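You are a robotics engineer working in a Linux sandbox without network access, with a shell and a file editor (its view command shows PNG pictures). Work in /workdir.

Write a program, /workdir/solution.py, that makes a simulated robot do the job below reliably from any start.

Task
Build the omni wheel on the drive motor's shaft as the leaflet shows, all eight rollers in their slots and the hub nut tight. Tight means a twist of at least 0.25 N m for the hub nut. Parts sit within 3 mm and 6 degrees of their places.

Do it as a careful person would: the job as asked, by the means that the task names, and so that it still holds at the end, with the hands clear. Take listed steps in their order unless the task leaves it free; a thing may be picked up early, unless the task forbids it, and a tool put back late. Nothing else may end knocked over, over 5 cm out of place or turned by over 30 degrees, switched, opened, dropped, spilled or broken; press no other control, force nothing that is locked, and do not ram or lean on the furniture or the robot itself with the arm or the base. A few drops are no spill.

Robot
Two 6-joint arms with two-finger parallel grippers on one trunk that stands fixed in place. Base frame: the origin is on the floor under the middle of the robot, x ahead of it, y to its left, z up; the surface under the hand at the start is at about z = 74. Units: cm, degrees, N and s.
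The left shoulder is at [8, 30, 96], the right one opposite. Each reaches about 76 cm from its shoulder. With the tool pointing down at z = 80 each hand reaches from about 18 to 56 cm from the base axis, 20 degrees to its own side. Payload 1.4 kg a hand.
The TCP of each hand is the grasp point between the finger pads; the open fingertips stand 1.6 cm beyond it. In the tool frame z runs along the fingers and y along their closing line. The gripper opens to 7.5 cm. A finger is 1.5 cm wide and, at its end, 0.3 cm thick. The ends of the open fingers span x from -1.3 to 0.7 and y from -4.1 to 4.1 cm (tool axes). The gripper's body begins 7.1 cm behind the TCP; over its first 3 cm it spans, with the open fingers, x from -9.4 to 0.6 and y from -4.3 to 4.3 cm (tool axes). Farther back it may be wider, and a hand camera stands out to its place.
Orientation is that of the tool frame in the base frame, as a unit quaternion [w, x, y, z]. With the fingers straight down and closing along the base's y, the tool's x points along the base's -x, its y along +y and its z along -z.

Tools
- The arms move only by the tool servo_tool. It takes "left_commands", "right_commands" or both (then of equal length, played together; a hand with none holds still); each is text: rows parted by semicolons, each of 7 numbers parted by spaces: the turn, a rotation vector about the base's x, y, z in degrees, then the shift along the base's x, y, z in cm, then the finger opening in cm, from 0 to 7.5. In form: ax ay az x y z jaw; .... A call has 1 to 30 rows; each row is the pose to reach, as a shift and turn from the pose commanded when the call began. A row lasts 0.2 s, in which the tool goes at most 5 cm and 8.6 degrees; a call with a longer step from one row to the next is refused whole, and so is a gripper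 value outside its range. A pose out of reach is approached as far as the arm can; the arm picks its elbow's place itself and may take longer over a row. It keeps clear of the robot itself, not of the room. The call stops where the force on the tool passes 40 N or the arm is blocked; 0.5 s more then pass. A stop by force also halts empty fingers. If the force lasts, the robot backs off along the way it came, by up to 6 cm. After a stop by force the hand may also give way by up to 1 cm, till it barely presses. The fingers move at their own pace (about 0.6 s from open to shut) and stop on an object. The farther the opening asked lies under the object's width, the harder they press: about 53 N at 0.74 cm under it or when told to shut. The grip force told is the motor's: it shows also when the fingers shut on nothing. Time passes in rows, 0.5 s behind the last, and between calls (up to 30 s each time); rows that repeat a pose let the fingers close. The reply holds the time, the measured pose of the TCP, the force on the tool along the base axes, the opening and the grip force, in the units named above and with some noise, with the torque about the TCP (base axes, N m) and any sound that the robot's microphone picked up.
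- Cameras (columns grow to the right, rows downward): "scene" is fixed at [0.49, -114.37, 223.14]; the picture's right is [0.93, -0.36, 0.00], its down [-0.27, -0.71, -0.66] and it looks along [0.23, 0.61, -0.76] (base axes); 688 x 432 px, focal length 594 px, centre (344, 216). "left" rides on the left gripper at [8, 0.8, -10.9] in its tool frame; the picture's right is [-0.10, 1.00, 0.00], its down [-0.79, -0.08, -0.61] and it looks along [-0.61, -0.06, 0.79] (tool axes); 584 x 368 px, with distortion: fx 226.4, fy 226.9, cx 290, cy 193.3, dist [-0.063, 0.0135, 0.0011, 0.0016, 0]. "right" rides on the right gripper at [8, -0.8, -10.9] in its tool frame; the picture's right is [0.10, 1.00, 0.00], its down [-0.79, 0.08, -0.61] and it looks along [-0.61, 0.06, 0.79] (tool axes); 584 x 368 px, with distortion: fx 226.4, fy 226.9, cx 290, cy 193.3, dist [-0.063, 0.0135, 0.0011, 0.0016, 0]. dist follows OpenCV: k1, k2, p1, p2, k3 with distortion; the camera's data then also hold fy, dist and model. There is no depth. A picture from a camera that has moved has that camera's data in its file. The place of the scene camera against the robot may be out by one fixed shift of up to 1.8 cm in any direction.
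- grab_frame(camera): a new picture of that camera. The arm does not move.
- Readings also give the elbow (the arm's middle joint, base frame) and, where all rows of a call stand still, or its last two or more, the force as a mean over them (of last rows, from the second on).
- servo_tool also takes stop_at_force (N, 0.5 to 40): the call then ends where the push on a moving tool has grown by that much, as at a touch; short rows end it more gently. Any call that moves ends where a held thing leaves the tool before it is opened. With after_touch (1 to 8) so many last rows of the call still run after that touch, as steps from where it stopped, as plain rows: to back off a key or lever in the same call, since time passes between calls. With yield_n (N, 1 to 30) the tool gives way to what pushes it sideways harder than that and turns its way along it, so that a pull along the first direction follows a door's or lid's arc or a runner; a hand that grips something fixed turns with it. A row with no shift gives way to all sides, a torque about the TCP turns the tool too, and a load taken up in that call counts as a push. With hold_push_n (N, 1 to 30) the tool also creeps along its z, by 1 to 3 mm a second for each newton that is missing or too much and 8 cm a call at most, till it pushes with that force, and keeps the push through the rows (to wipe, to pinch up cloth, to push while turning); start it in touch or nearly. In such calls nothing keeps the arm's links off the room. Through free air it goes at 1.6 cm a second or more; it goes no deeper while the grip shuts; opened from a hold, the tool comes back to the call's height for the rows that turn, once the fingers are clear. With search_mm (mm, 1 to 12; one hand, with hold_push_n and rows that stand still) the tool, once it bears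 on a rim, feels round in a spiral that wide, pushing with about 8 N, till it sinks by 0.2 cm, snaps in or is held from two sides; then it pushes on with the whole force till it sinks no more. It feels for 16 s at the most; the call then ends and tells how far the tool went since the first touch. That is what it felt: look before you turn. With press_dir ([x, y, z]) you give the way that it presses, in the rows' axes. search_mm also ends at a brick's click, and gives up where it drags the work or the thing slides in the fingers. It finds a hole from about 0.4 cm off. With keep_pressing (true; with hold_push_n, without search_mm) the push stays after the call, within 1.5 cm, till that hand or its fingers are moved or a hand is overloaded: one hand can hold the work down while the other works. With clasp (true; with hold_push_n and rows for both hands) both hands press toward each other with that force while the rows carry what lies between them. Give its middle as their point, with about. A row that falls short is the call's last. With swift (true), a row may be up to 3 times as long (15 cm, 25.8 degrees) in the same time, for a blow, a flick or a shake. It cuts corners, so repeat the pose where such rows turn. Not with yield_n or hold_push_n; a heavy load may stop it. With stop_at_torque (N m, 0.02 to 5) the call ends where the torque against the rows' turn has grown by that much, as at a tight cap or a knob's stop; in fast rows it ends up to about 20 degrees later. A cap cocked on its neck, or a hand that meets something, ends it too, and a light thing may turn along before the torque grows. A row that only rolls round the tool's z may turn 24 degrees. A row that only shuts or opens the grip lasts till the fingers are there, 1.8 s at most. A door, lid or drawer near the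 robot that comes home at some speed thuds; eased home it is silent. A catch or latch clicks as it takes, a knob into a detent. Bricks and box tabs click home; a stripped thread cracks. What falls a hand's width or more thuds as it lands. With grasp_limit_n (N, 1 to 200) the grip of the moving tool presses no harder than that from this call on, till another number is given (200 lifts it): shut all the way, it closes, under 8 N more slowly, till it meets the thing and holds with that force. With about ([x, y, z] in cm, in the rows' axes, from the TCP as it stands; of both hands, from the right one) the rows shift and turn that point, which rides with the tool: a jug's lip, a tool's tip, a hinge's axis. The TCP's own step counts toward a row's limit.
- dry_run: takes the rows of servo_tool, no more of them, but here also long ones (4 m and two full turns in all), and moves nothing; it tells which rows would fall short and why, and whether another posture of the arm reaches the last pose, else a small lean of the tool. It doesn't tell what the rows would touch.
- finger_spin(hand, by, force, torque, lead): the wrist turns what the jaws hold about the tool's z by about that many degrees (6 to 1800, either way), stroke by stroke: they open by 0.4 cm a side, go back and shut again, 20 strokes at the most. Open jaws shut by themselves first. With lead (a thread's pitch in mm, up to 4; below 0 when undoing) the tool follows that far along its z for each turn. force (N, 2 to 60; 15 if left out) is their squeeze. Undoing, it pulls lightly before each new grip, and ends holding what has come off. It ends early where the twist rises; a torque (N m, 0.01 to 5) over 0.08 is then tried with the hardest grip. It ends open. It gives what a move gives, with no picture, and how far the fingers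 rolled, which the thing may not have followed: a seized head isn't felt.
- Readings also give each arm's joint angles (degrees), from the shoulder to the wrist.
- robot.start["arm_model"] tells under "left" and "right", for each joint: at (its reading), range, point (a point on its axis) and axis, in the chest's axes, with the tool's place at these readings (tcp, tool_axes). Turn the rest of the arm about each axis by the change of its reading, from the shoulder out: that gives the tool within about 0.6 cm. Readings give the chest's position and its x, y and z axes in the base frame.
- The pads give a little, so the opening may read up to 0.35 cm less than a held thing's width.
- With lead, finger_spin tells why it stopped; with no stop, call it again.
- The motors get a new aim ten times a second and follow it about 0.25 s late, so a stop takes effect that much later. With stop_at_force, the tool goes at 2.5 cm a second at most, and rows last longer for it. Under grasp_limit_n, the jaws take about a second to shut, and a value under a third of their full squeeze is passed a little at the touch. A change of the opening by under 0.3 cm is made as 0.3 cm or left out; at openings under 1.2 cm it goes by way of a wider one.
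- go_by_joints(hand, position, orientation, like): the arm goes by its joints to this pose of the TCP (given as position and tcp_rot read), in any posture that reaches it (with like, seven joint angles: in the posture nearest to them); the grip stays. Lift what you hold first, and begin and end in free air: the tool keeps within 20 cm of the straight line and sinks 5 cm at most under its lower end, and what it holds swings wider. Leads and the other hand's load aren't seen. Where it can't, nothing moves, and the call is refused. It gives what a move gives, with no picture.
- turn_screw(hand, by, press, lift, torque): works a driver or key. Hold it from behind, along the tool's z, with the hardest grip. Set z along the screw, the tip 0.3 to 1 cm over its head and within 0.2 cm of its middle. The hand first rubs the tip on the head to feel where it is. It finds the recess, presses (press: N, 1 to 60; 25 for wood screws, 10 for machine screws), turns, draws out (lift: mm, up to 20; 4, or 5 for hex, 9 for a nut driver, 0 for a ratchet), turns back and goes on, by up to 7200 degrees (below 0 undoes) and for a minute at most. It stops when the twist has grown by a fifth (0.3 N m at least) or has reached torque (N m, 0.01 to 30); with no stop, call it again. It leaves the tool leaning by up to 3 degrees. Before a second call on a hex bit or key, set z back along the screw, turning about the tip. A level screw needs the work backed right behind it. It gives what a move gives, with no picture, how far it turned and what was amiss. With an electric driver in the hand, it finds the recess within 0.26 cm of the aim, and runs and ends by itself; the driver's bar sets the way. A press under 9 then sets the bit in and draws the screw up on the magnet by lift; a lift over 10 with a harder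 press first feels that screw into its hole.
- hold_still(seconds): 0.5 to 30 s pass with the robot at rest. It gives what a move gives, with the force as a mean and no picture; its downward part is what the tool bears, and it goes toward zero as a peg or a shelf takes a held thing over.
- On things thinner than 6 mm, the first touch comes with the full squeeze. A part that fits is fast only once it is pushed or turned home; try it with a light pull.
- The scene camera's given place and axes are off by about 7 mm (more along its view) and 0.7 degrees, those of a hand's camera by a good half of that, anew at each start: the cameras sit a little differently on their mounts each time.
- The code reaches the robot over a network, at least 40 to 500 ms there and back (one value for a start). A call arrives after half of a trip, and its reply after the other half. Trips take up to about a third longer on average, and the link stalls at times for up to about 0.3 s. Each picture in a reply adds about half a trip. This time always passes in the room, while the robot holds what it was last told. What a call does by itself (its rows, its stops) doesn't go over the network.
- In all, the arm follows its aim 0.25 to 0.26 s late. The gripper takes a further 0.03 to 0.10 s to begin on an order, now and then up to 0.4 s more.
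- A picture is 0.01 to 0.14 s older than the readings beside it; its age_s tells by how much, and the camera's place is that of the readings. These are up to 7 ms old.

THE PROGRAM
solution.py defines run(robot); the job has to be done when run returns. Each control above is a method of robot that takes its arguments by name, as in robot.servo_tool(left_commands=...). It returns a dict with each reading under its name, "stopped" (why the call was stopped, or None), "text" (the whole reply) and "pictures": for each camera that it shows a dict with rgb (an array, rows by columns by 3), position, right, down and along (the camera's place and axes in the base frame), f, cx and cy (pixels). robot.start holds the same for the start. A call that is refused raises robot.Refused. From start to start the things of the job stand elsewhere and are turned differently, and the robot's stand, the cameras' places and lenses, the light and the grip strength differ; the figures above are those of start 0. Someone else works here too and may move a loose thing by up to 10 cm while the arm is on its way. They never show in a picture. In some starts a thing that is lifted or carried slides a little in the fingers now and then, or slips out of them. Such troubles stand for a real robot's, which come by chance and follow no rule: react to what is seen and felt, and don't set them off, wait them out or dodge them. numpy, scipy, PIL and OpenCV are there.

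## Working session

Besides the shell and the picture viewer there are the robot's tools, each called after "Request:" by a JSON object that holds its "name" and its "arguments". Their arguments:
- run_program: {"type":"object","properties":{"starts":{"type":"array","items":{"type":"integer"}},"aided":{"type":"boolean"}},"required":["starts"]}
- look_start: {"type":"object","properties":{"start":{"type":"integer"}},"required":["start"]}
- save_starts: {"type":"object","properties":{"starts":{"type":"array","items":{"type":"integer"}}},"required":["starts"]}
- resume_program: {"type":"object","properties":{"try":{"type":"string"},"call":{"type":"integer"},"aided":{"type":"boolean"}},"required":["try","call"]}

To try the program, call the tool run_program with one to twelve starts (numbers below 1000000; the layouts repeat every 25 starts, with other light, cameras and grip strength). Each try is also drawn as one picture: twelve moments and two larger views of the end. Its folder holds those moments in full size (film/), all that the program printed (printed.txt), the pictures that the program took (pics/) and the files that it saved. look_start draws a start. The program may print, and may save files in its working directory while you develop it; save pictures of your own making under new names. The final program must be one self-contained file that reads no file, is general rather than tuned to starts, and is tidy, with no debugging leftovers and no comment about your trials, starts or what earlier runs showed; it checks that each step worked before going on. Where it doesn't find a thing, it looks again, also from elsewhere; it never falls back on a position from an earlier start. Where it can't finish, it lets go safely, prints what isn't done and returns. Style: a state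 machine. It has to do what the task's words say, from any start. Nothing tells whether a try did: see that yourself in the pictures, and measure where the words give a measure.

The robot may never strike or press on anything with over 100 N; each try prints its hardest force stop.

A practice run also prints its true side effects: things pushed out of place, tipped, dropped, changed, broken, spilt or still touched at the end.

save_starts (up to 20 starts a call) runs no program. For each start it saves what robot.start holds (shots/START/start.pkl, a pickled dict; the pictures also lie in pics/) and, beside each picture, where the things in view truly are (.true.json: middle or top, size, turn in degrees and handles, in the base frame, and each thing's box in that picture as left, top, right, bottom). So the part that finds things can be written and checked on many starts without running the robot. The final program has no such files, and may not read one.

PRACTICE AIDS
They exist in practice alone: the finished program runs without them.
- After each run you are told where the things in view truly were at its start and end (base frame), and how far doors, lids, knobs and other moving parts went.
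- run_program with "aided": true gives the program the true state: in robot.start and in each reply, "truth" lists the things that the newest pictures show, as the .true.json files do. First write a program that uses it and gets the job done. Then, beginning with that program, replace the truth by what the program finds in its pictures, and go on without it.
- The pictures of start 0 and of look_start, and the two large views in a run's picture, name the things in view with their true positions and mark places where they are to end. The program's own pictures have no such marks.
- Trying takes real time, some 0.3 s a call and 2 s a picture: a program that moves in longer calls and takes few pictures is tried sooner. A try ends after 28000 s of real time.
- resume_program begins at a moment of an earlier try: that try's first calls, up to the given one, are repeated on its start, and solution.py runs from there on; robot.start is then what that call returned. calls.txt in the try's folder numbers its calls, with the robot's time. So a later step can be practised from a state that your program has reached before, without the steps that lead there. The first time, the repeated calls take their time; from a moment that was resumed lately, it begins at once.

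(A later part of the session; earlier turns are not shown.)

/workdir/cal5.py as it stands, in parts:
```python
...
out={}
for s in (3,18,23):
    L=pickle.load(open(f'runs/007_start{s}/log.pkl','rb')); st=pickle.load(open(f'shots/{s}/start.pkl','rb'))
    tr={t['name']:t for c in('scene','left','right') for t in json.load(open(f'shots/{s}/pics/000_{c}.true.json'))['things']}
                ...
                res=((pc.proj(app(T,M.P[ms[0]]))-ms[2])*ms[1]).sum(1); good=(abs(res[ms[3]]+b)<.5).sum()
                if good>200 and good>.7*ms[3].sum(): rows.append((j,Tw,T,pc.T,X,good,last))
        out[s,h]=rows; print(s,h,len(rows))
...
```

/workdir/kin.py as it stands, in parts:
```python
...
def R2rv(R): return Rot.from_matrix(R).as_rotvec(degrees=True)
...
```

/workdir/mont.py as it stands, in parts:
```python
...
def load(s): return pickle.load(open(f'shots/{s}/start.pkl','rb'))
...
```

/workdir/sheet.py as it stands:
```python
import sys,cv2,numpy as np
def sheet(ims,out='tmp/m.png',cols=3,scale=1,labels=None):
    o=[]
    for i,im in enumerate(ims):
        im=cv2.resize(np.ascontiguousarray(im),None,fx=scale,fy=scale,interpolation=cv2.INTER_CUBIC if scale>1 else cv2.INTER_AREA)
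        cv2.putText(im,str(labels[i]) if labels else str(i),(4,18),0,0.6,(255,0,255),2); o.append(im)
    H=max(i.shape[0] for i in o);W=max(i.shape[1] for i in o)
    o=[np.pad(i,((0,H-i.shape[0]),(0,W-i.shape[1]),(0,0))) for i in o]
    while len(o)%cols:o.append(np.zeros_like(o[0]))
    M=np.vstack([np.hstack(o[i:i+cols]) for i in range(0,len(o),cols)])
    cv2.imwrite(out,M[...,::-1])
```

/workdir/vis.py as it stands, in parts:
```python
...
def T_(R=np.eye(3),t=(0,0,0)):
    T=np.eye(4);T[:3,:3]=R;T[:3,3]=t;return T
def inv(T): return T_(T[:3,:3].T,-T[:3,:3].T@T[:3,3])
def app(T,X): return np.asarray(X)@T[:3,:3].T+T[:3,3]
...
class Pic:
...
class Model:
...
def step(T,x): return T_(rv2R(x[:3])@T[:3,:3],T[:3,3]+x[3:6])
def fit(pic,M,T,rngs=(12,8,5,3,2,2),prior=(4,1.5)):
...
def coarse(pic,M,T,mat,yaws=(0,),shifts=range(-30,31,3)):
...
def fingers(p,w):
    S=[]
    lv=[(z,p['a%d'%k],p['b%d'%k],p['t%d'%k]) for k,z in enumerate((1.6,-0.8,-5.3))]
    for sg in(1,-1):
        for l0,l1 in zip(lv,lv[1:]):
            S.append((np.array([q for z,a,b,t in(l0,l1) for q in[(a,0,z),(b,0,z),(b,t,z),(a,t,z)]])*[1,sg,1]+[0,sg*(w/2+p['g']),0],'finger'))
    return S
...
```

Request:
{"name": "run_program", "arguments": {"starts": [6,13,11], "aided": true}}

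```text
start 6: the program ran to its end; ended at 173 s after 100 calls; force stops 0; side effects: none; picture: runs/008_start6/film.png
truly, at the start (base frame, cm): slotted wheel half middle [30.8, 22.7, 75.4], turned -97.0 degrees; wheel cover middle [34.2, 4.1, 74.9], turned -54.0 degrees; roller middle [34.2, 48.7, 76.1], turned -103.0 degrees; roller middle [38.7, 47.7, 76.1], turned -103.0 degrees; roller middle [43.2, 46.7, 76.1], turned -103.0 degrees; roller middle [47.6, 45.7, 76.1], turned -103.0 degrees; roller middle [42.9, -27.2, 76.1], turned -77.0 degrees; roller middle [47.4, -26.2, 76.1], turned -77.0 degrees; roller middle [51.9, -25.2, 76.1], turned -77.0 degrees; roller middle [56.4, -24.2, 76.1], turned -77.0 degrees; hub nut middle [49.6, -7.4, 74.9], turned -131.0 degrees; roller cradle middle [49.7, -25.7, 75.1], turned -77.0 degrees; roller cradle middle [41.0, 47.2, 75.1], turned -103.0 degrees; parts board middle [39.7, -71.0, 74.8], turned -90.0 degrees; tape measure middle [83.0, -32.0, 77.3], turned -65.0 degrees
truly, at the end (base frame, cm): slotted wheel half middle [30.8, 22.7, 75.4], turned -97.0 degrees; wheel cover middle [34.2, 4.1, 74.9], turned -54.0 degrees; roller middle [34.2, 48.7, 76.1], turned -103.0 degrees; roller middle [38.7, 47.7, 76.1], turned -103.0 degrees; roller middle [43.2, 46.7, 76.1], turned -103.0 degrees; roller middle [47.6, 45.7, 76.1], turned -103.0 degrees; roller middle [42.9, -27.2, 76.1], turned -77.0 degrees; roller middle [47.4, -26.2, 76.1], turned -77.0 degrees; roller middle [51.9, -25.2, 76.1], turned -77.0 degrees; roller middle [56.4, -24.2, 76.1], turned -77.0 degrees; hub nut middle [49.6, -7.4, 74.9], turned -131.0 degrees; roller cradle middle [41.0, 47.2, 75.1], turned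 -103.0 degrees; roller cradle middle [49.7, -25.7, 75.1], turned -77.0 degrees; link middle [34.0, -71.0, 75.9], turned -90.0 degrees

start 13: the program ran to its end; ended at 208 s after 100 calls; force stops 0; side effects: none; picture: runs/008_start13/film.png
truly, at the start (base frame, cm): slotted wheel half middle [49.3, 16.7, 75.4], turned 83.0 degrees; wheel cover middle [33.5, -4.8, 74.9], turned -32.0 degrees; roller middle [50.2, 33.3, 76.1], turned -105.0 degrees; roller middle [54.7, 32.1, 76.1], turned -105.0 degrees; roller middle [59.1, 30.9, 76.1], turned -105.0 degrees; roller middle [63.5, 29.7, 76.1], turned -105.0 degrees; roller middle [37.1, -37.5, 76.1], turned -114.0 degrees; roller middle [41.3, -39.4, 76.1], turned -114.0 degrees; roller middle [45.5, -41.2, 76.1], turned -114.0 degrees; roller middle [49.8, -43.1, 76.1], turned -114.0 degrees; hub nut middle [47.3, -16.5, 74.9], turned -170.0 degrees; roller cradle middle [43.5, -40.3, 75.1], turned -114.0 degrees; roller cradle middle [56.9, 31.5, 75.1], turned -105.0 degrees
truly, at the end (base frame, cm): slotted wheel half middle [49.3, 16.7, 75.4], turned 83.0 degrees; wheel cover middle [33.5, -4.8, 74.9], turned -32.0 degrees; roller middle [50.2, 33.3, 76.1], turned -105.0 degrees; roller middle [54.7, 32.1, 76.1], turned -105.0 degrees; roller middle [59.1, 30.9, 76.1], turned -105.0 degrees; roller middle [63.5, 29.7, 76.1], turned -105.0 degrees; roller middle [37.1, -37.5, 76.1], turned -114.0 degrees; roller middle [41.3, -39.4, 76.1], turned -114.0 degrees; roller middle [45.5, -41.2, 76.1], turned -114.0 degrees; roller middle [49.8, -43.1, 76.1], turned -114.0 degrees; hub nut middle [47.3, -16.5, 74.9], turned -170.0 degrees; roller cradle middle [43.5, -40.3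, 75.1], turned -114.0 degrees; roller cradle middle [56.9, 31.5, 75.1], turned -105.0 degrees

start 11: the program ran to its end; ended at 184 s after 100 calls; force stops 0; side effects: none; picture: runs/008_start11/film.png
truly, at the start (base frame, cm): slotted wheel half middle [34.9, 17.9, 75.4], turned 31.0 degrees; wheel cover middle [60.8, -8.0, 74.9], turned -19.0 degrees; roller middle [42.9, 37.7, 76.1], turned -85.0 degrees; roller middle [47.4, 38.1, 76.1], turned -85.0 degrees; roller middle [52.0, 38.5, 76.1], turned -85.0 degrees; roller middle [56.6, 38.9, 76.1], turned -85.0 degrees; roller middle [34.5, -18.7, 76.1], turned -93.0 degrees; roller middle [39.1, -18.9, 76.1], turned -93.0 degrees; roller middle [43.7, -19.1, 76.1], turned -93.0 degrees; roller middle [48.3, -19.4, 76.1], turned -93.0 degrees; hub nut middle [44.7, -31.4, 74.9], turned 84.0 degrees; roller cradle middle [41.5, -19.0, 75.1], turned -93.0 degrees; roller cradle middle [49.8, 38.3, 75.1], turned -85.0 degrees
truly, at the end (base frame, cm): slotted wheel half middle [34.9, 17.9, 75.4], turned 31.0 degrees; wheel cover middle [60.8, -8.0, 74.9], turned -19.0 degrees; roller middle [42.9, 37.7, 76.1], turned -85.0 degrees; roller middle [47.4, 38.1, 76.1], turned -85.0 degrees; roller middle [52.0, 38.5, 76.1], turned -85.0 degrees; roller middle [56.6, 38.9, 76.1], turned -85.0 degrees; roller middle [34.5, -18.7, 76.1], turned -93.0 degrees; roller middle [39.1, -18.9, 76.1], turned -93.0 degrees; roller middle [43.7, -19.1, 76.1], turned -93.0 degrees; roller middle [48.3, -19.4, 76.1], turned -93.0 degrees; hub nut middle [44.7, -31.4, 74.9], turned 84.0 degrees; roller cradle middle [41.5, -19.0, 75.1], turned -93.0 degrees; roller cradle middle [49.8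, 38.3, 75.1], turned -85.0 degrees
```

```bash
cd /workdir; sed -i 's/(3,18,23)/(6,13,11)/; s/007_start/008_start/; s/>36 or/>42 or/; s/good>200 and good>.7/good>120 and good>.55/' cal5.py; python3 cal5.py
cat > cal6.py <<'E'
from cal import *
out=pickle.load(open('tmp/cal5.pkl','rb'))
def true_pose(K,q,x,model):
    a=np.radians(q); b=a[1]+a[2]-np.radians(K.bend); c=a[1]+a[2]+a[3]
    dq=x[:6].copy()
    if 'g' in model: dq[1]+=x[12]*np.sin(a[1])+x[13]*np.sin(b); dq[2]+=x[14]*np.sin(b); dq[3]+=x[15]*np.sin(c)
    p,R=K.fk(q+dq)
    if 'b' in model: p=p+x[16:19]
    if 't' in model: p=p+R@x[16:19]
    return T_(R,p)
for (s,h),rows in out.items():
    K=Kin(h);print(s,h,len(rows))
    for model in('','g','gt','gb'):
        def res(x,raw=False):
            r=[]
            for j,Tw,T,Tc,X,good,last in rows:
                Tr=Tc@inv(X); q=K.ik(Tr[:3,3],Tr[:3,:3])
                P=inv(true_pose(K,q,x,model)@step(X,x[6:12]))@step(Tw,np.r_[0,0,x[19+3*j:22+3*j],0])
                r.append(np.r_[(P[:3,3]-T[:3,3]),R2rv(P[:3,:3]@T[:3,:3].T)])
            if raw: return np.array(r)
            return np.r_[(np.array(r)/[.05,.05,.1,.3,.3,.3]).ravel(),x[:6]/5,x[6:9]/.3,x[9:12]/.3,x[12:19]/3,x[19:]/np.tile([.3,.03,.03],2)]
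        sol=least_squares(res,np.zeros(25),loss='soft_l1');x=sol.x
        print('  ',model.ljust(3),'rms',1.48*np.median(abs(res(x,True)),0),'dq',x[:6],'cam',x[9:12],'g',x[12:19])
E
python3 cal6.py
```

```text
6 left 39
6 right 37
13 left 26
13 right 28
11 left 24
11 right 24
6 left 39
       rms [0.05 0.07 0.08 0.22 0.19 0.15] dq [-0.1  -0.34  0.22 -0.16  0.21 -1.94] cam [ 0.19 -0.03  0.4 ] g [ 0. -0.  0.  0.  0.  0.  0.]
   g   rms [0.04 0.07 0.07 0.25 0.18 0.15] dq [-0.08  2.16 -0.51 -0.05  0.19 -2.  ] cam [ 0.21 -0.04  0.45] g [-0.25 -2.53  0.58  0.17  0.   -0.   -0.  ]
   gt  rms [0.04 0.07 0.07 0.24 0.18 0.16] dq [-0.07  2.16 -0.49 -0.01  0.19 -2.02] cam [ 0. -0.  0.] g [-0.26 -2.53  0.51  0.18  0.22 -0.04  0.47]
   gb  rms [0.04 0.07 0.07 0.25 0.22 0.14] dq [ 0.35  1.5  -0.3  -0.62  0.2  -2.27] cam [ 0.19 -0.05  0.33] g [-0.12 -1.91  1.    0.24  0.01 -0.23  0.13]
6 right 37
       rms [0.11 0.1  0.1  0.4  0.52 0.33] dq [-2.49  0.49  0.8   3.69 -0.44  2.97] cam [-0.29  0.31 -0.8 ] g [ 0. -0. -0.  0.  0. -0.  0.]
   g   rms [0.11 0.13 0.15 0.29 0.34 0.29] dq [-1.92 -1.74  2.13  5.75 -0.48  2.97] cam [-0.28  0.33 -0.13] g [-1.5   4.61 -5.36  2.25  0.   -0.   -0.  ]
   gt  rms [0.11 0.13 0.15 0.3  0.34 0.29] dq [-1.93 -1.66  2.11  5.73 -0.48  3.02] cam [-0.  0. -0.] g [-1.5   4.53 -5.32  2.22 -0.28  0.34 -0.14]
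   gb  rms [0.07 0.11 0.08 0.38 0.4  0.29] dq [-1.32  2.07  0.06  3.51 -0.43  2.89] cam [-0.24  0.32 -0.34] g [-0.67 -0.45  0.13  1.32  0.95  0.17  0.73]
13 left 26
       rms [0.07 0.04 0.1  0.26 0.32 0.19] dq [-0.6  -0.25  0.59 -1.58  1.37  0.59] cam [ 0.11 -0.06 -0.65] g [-0. -0. -0. -0.  0.  0. -0.]
   g   rms [0.05 0.04 0.08 0.24 0.27 0.21] dq [-0.66  0.23  1.23 -2.19  1.5   0.98] cam [ 0.06 -0.01 -0.81] g [ 0.76 -1.4   0.54 -0.49 -0.   -0.   -0.  ]
   gt  rms [0.05 0.04 0.08 0.24 0.27 0.21] dq [-0.66  0.29  1.21 -2.21  1.5   0.99] cam [ 0.   -0.   -0.01] g [ 0.76 -1.46  0.58 -0.52  0.07 -0.   -0.82]
   gb  rms [0.05 0.05 0.08 0.22 0.28 0.17] dq [ 0.06  1.63  0.78 -2.26  1.41  0.47] cam [ 0.1  -0.07 -0.36] g [-0.11 -1.19 -0.3  -0.09 -0.78 -0.31  0.66]
13 right 28
       rms [0.05 0.06 0.11 0.58 0.4  0.33] dq [-0.07 -0.79  1.78 -2.23 -0.26 -0.57] cam [ 0.29 -0.2  -0.67] g [ 0.  0. -0. -0.  0. -0.  0.]
   g   rms [0.04 0.07 0.08 0.71 0.33 0.37] dq [-0.09 -0.97  0.09 -2.52 -0.17 -0.64] cam [ 0.31 -0.19 -0.66] g [ 0.62 -0.26  2.11  0.93  0.   -0.   -0.  ]
   gt  rms [0.04 0.07 0.09 0.71 0.33 0.38] dq [-0.09 -0.9   0.11 -2.56 -0.18 -0.68] cam [ 0.   -0.   -0.01] g [ 0.63 -0.31  2.12  0.9   0.31 -0.2  -0.68]
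   gb  rms [0.06 0.06 0.08 0.47 0.37 0.22] dq [-1.57 -0.12  0.5  -2.93 -0.16  0.47] cam [ 0.32 -0.14 -0.42] g [-0.   -0.    1.23  0.53 -1.    0.55  0.57]
11 left 24
       rms [0.07 0.09 0.07 0.21 0.35 0.17] dq [ 0.16 -0.07  0.96  3.78 -0.07 -1.5 ] cam [-0.09  0.11  0.16] g [-0.  0.  0. -0. -0. -0.  0.]
   g   rms [0.05 0.08 0.07 0.48 0.25 0.19] dq [ 1.15  1.03  4.63  7.15 -0.04 -2.06] cam [0.1  0.04 1.61] g [-1.84  0.97 -9.4   0.81 -0.    0.    0.  ]
   gt  rms [0.05 0.08 0.07 0.5  0.27 0.2 ] dq [ 1.28  1.06  5.01  7.67 -0.03 -2.08] cam [0.   0.   0.02] g [ -2.1    1.25 -10.63   0.86   0.13   0.04   1.81]
   gb  rms [0.04 0.08 0.07 0.25 0.3  0.15] dq [ 0.61  0.94  1.97  3.04 -0.11 -1.84] cam [-0.09  0.09  0.14] g [-0.03 -1.04 -0.29  0.54  2.1  -0.27  0.29]
11 right 24
       rms [0.13 0.05 0.07 0.26 0.22 0.27] dq [-0.42 -0.54  0.33 -4.47  0.48 -0.32] cam [-0.08  0.31  0.53] g [ 0. -0. -0.  0.  0.  0. -0.]
   g   rms [0.09 0.07 0.09 0.25 0.17 0.26] dq [-0.23 -0.47  4.02 -5.04  0.42 -0.48] cam [-0.08  0.29  0.27] g [ 1.34 -1.93 -1.65 -1.75 -0.   -0.   -0.  ]
   gt  rms [0.09 0.06 0.08 0.25 0.18 0.26] dq [-0.24 -0.38  3.99 -4.97  0.43 -0.42] cam [-0.  0.  0.] g [ 1.3  -1.97 -1.73 -1.7  -0.08  0.3   0.31]
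   gb  rms [0.08 0.07 0.07 0.19 0.16 0.16] dq [-1.31  1.81  1.76 -4.07  0.56 -0.1 ] cam [-0.06  0.3   0.73] g [-0.12 -1.26 -2.62 -1.25 -2.94  0.65  0.41]
```

```bash
cd /workdir; cat > cal7.py <<'E'
from cal import *
out=pickle.load(open('tmp/cal5.pkl','rb'))
PF=dict(a0=-.67,b0=.636,t0=.277,a1=-2.37,b1=.566,t1=.712,a2=-5.14,b2=.765,t2=2.37,g=.024)
M=Model(fingers(PF,7.5)); k=M.P[:,2]>-4.5
for a in('P','D','n1','n2','smooth','solid'): setattr(M,a,getattr(M,a)[k])
def true_pose(K,q,x,model):
    a=np.radians(q); b=a[1]+a[2]-np.radians(K.bend); c=a[1]+a[2]+a[3]
    dq=x[:6].copy()
    if 'g' in model: dq[1]+=x[12]*np.sin(a[1])+x[13]*np.sin(b); dq[2]+=x[14]*np.sin(b); dq[3]+=x[15]*np.sin(c)
    p,R=K.fk(q+dq)
    if 'p' in model: p=K.fk(q+x[25:31])[0]
    if 'b' in model: p=p+x[16:19]
    if 't' in model: p=p+R@x[9:12]
    return T_(R,p)
for (s,h),rows in out.items():
    K=Kin(h); L=[l for l in pickle.load(open(f'runs/008_start{s}/log.pkl','rb')) if l[1]==h]; X=rows[0][4]
    ts=[]
    for l in L[:8]:
        pc=Pic(l[2]['pictures'][h]); ts.append(fit(pc,M,coarse(pc,M,inv(X),'finger',shifts=range(-15,16,3)),(8,5,3,2.1,2.1),(.3,0.4))[0])
    ts=[app(T,[0,0,0.5])-inv(X)[:3,:3]@[0,0,.5] for T in ts]
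    Xt=inv(T_(inv(X)[:3,:3],np.median(ts,0)))
    dp=np.array([(Tw@inv(T)@inv(Xt))[:3,3]-(Tc@inv(X))[:3,3] for j,Tw,T,Tc,X,good,last in rows])
    print(s,h,'mount',Xt[:3,3]-X[:3,3],np.std(ts,0),'tcp err',dp.mean(0),dp.std(0))
    for model in('','t','b','bt','gbt','pb'):
        def res(x,raw=False):
            r=[]
            for j,Tw,T,Tc,X,good,last in rows:
                Tr=Tc@inv(X); q=K.ik(Tr[:3,3],Tr[:3,:3])
                P=inv(true_pose(K,q,x,model)@step(Xt,np.r_[x[6:9],0,0,0]))@step(Tw,np.r_[0,0,x[19+3*j:22+3*j],0])
                r.append(np.r_[(P[:3,3]-T[:3,3]),R2rv(P[:3,:3]@T[:3,:3].T)])
            if raw: return np.array(r)
            return np.r_[(np.array(r)/[.05,.05,.1,.3,.3,.3]).ravel(),x[:6]/5,x[6:9]/.3,x[9:12]/1,x[12:19]/3,x[19:25]/np.tile([.3,.03,.03],2),x[25:]/1]
        sol=least_squares(res,np.zeros(31),loss='soft_l1');x=sol.x
        print('  ',model.ljust(3),'cost %4.0f'%sol.cost,'dq',x[:6],'t',x[9:12],'g',x[12:16],'b',x[16:19],x[25:] if 'p' in model else '')
E
python3 cal7.py
```

```text
6 left mount [ 0.34 -0.05  0.56] [0.   0.02 0.05] tcp err [0.07 0.03 0.21] [0.13 0.19 0.08]
       cost   79 dq [-0.11 -0.11 -0.29  0.26  0.23 -2.05] t [ 0. -0.  0.] g [ 0.  0. -0.  0.] b [-0. -0. -0.] 
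   t   cost   73 dq [-0.1  -0.33  0.19 -0.13  0.21 -1.95] t [-0.14  0.02 -0.14] g [-0.  0. -0.  0.] b [ 0. -0. -0.] 
   b   cost   77 dq [ 0.25 -0.23 -0.79  0.87  0.22 -2.16] t [-0. -0. -0.] g [-0. -0. -0. -0.] b [-0.08 -0.15 -0.26] 
   bt  cost   69 dq [ 0.29 -0.53  0.4  -0.11  0.2  -2.22] t [-0.15 -0.   -0.31] g [-0.  0. -0. -0.] b [ 0.07 -0.22 -0.15] 
   gbt cost   67 dq [ 0.35  1.7  -0.28 -0.39  0.2  -2.29] t [-0.12 -0.01 -0.11] g [-0.24 -2.01  0.63  0.25] b [-0.07 -0.21  0.14] 
   pb  cost   75 dq [ 0.07 -0.06 -0.06 -0.06  0.37 -2.39] t [ 0.  0. -0.] g [-0. -0.  0.  0.] b [-0.07 -0.08 -0.31] [ 0.28 -0.38 -0.8   0.91 -0.32 -2.2 ]
6 right mount [ 0.09  0.22 -0.46] [0.01 0.05 0.02] tcp err [ 0.67 -1.78 -0.41] [0.29 0.23 0.25]
       cost  296 dq [-2.47  0.91 -0.43  4.67 -0.46  2.8 ] t [-0.  0. -0.] g [-0. -0. -0. -0.] b [ 0.  0. -0.] 
   t   cost  246 dq [-2.49  0.51  0.83  3.66 -0.44  3.02] t [-0.38  0.11 -0.36] g [-0. -0. -0. -0.] b [-0. -0. -0.] 
   b   cost  193 dq [-1.36  0.94  2.17  2.28 -0.48  2.68] t [-0. -0. -0.] g [-0.  0.  0. -0.] b [1.18 0.52 1.18] 
   bt  cost  160 dq [-1.51  0.01  1.62  3.58 -0.41  3.12] t [-0.35  0.13 -0.4 ] g [ 0. -0.  0.  0.] b [ 1.22  0.66 -0.02] 
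   gbt cost  152 dq [-1.34  1.92  0.27  3.67 -0.42  2.95] t [-0.33  0.12  0.03] g [-0.51 -0.64  0.02  1.28] b [1.   0.25 0.52] 
   pb  cost  172 dq [-1.22  1.79  1.79  1.79 -0.67  3.63] t [ 0.  0. -0.] g [ 0.  0. -0. -0.] b [1.31 0.04 0.24] [-1.25 -0.8   2.59  1.53  0.96  0.88]
13 left mount [ 0.12  0.01 -0.27] [0.   0.01 0.02] tcp err [-0.03 -0.12  0.34] [0.15 0.21 0.12]
       cost   91 dq [-0.74 -0.55  0.32 -1.14  1.42  0.88] t [ 0. -0. -0.] g [-0. -0.  0.  0.] b [ 0. -0.  0.] 
   t   cost   72 dq [-0.6  -0.24  0.6  -1.6   1.37  0.58] t [-0.01 -0.07 -0.39] g [ 0.  0. -0. -0.] b [-0. -0. -0.] 
   b   cost   56 dq [-0.09  0.37  0.74 -2.49  1.47  0.82] t [-0.  0. -0.] g [-0. -0. -0. -0.] b [-0.76 -0.24  0.83] 
   bt  cost   53 dq [ 0.    0.15  0.61 -2.14  1.42  0.51] t [-0.04 -0.07 -0.17] g [-0.  0.  0.  0.] b [-0.67 -0.3   0.47] 
   gbt cost   52 dq [ 0.04  1.38  0.9  -2.15  1.41  0.47] t [-0.03 -0.08 -0.17] g [ 0.02 -1.19 -0.33 -0.13] b [-0.69 -0.32  0.51] 
   pb  cost   55 dq [-0.12 -0.46 -0.46 -0.46  1.52  0.77] t [-0.  0.  0.] g [ 0. -0. -0.  0.] b [-0.89 -0.25  0.24] [ 0.09 -0.46  0.75 -2.71  1.11  0.6 ]
13 right mount [ 0.56 -0.16 -0.09] [0.01 0.07 0.03] tcp err [-0.12  0.09  0.23] [0.17 0.23 0.1 ]
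       cost  132 dq [-0.29 -0.98  0.87 -1.1  -0.03 -0.37] t [-0. -0.  0.] g [ 0.  0. -0. -0.] b [ 0. -0. -0.] 
   t   cost  108 dq [-0.06 -0.77  1.8  -2.26 -0.26 -0.62] t [-0.26 -0.05 -0.59] g [ 0. -0.  0. -0.] b [-0. -0. -0.] 
   b   cost  104 dq [-1.68  0.13  1.96 -3.34  0.01  0.39] t [0. 0. 0.] g [ 0. -0. -0.  0.] b [-1.03  0.49  1.09] 
   bt  cost   90 dq [-1.65 -0.11  2.03 -3.19 -0.16  0.52] t [-0.24  0.02 -0.41] g [-0.  0.  0.  0.] b [-1.    0.62  0.63] 
   gbt cost   89 dq [-1.58 -0.18  0.6  -2.95 -0.16  0.45] t [-0.24  0.02 -0.42] g [ 0.14 -0.15  1.33  0.5 ] b [-0.94  0.61  0.47] 
   pb  cost   92 dq [-1.57 -0.37 -0.37 -0.37 -0.39  0.66] t [ 0.  0. -0.] g [ 0.  0. -0. -0.] b [-0.83  0.03  0.7 ] [-1.11 -0.65  2.11 -3.86  0.94  0.86]
11 left mount [-0.02  0.23  0.45] [0.   0.02 0.03] tcp err [ 0.27  0.82 -0.07] [0.37 0.43 0.25]
       cost  135 dq [ 0.31  0.24 -0.03  4.49 -0.04 -1.05] t [-0. -0. -0.] g [-0.  0.  0. -0.] b [0. 0. 0.] 
   t   cost  130 dq [ 0.17 -0.07  0.9   3.82 -0.07 -1.48] t [-0.08 -0.12 -0.27] g [-0. -0. -0. -0.] b [-0.  0.  0.] 
   b   cost   70 dq [ 0.36  0.19  0.95  3.62  0.01 -1.22] t [0. 0. 0.] g [-0. -0.  0. -0.] b [ 1.98 -0.14  0.37] 
   bt  cost   57 dq [ 0.47 -0.3   2.18  2.86 -0.07 -1.68] t [-0.1  -0.12 -0.51] g [ 0.  0. -0. -0.] b [ 2.26 -0.29  0.19] 
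   gbt cost   54 dq [ 0.62  1.06  1.97  3.11 -0.1  -1.83] t [-0.06 -0.14 -0.23] g [-0.13 -1.04 -0.49  0.54] b [ 2.04 -0.25  0.34] 
   pb  cost   68 dq [ 0.23  1.59  1.59  1.59 -0.   -1.52] t [-0. -0. -0.] g [ 0. -0.  0.  0.] b [ 1.89 -0.15  0.48] [ 0.47 -0.93  2.31  1.88 -0.06 -0.21]
11 right mount [-0.02  0.28  0.55] [0.   0.01 0.02] tcp err [-0.6   0.54  0.84] [0.16 0.2  0.12]
       cost  139 dq [-0.41 -0.51  0.25 -4.39  0.46 -0.46] t [-0.  0. -0.] g [ 0. -0. -0. -0.] b [-0.  0. -0.] 
   t   cost  138 dq [-0.43 -0.53  0.27 -4.42  0.49 -0.26] t [-0.05  0.05  0.01] g [-0. -0. -0. -0.] b [-0.  0. -0.] 
   b   cost   61 dq [-1.43  0.26 -1.58 -3.5   0.61 -0.13] t [-0. -0. -0.] g [ 0. -0. -0.  0.] b [-2.8   0.81 -0.22] 
   bt  cost   57 dq [-1.49  1.15 -1.68 -4.34  0.64  0.12] t [-0.02  0.05  0.42] g [ 0. -0. -0.  0.] b [-3.27  0.69  0.8 ] 
   gbt cost   53 dq [-1.32  2.68  1.61 -4.42  0.57 -0.04] t [-0.01  0.04  0.39] g [-0.46 -1.09 -2.94 -1.13] b [-3.24  0.55  1.01] 
   pb  cost   58 dq [-1.   -1.6  -1.6  -1.61  0.35 -0.3 ] t [0. 0. 0.] g [ 0. -0.  0.  0.] b [-2.13 -0.33  0.56] [-0.16  1.06 -1.6  -3.08  1.07 -0.19]
```

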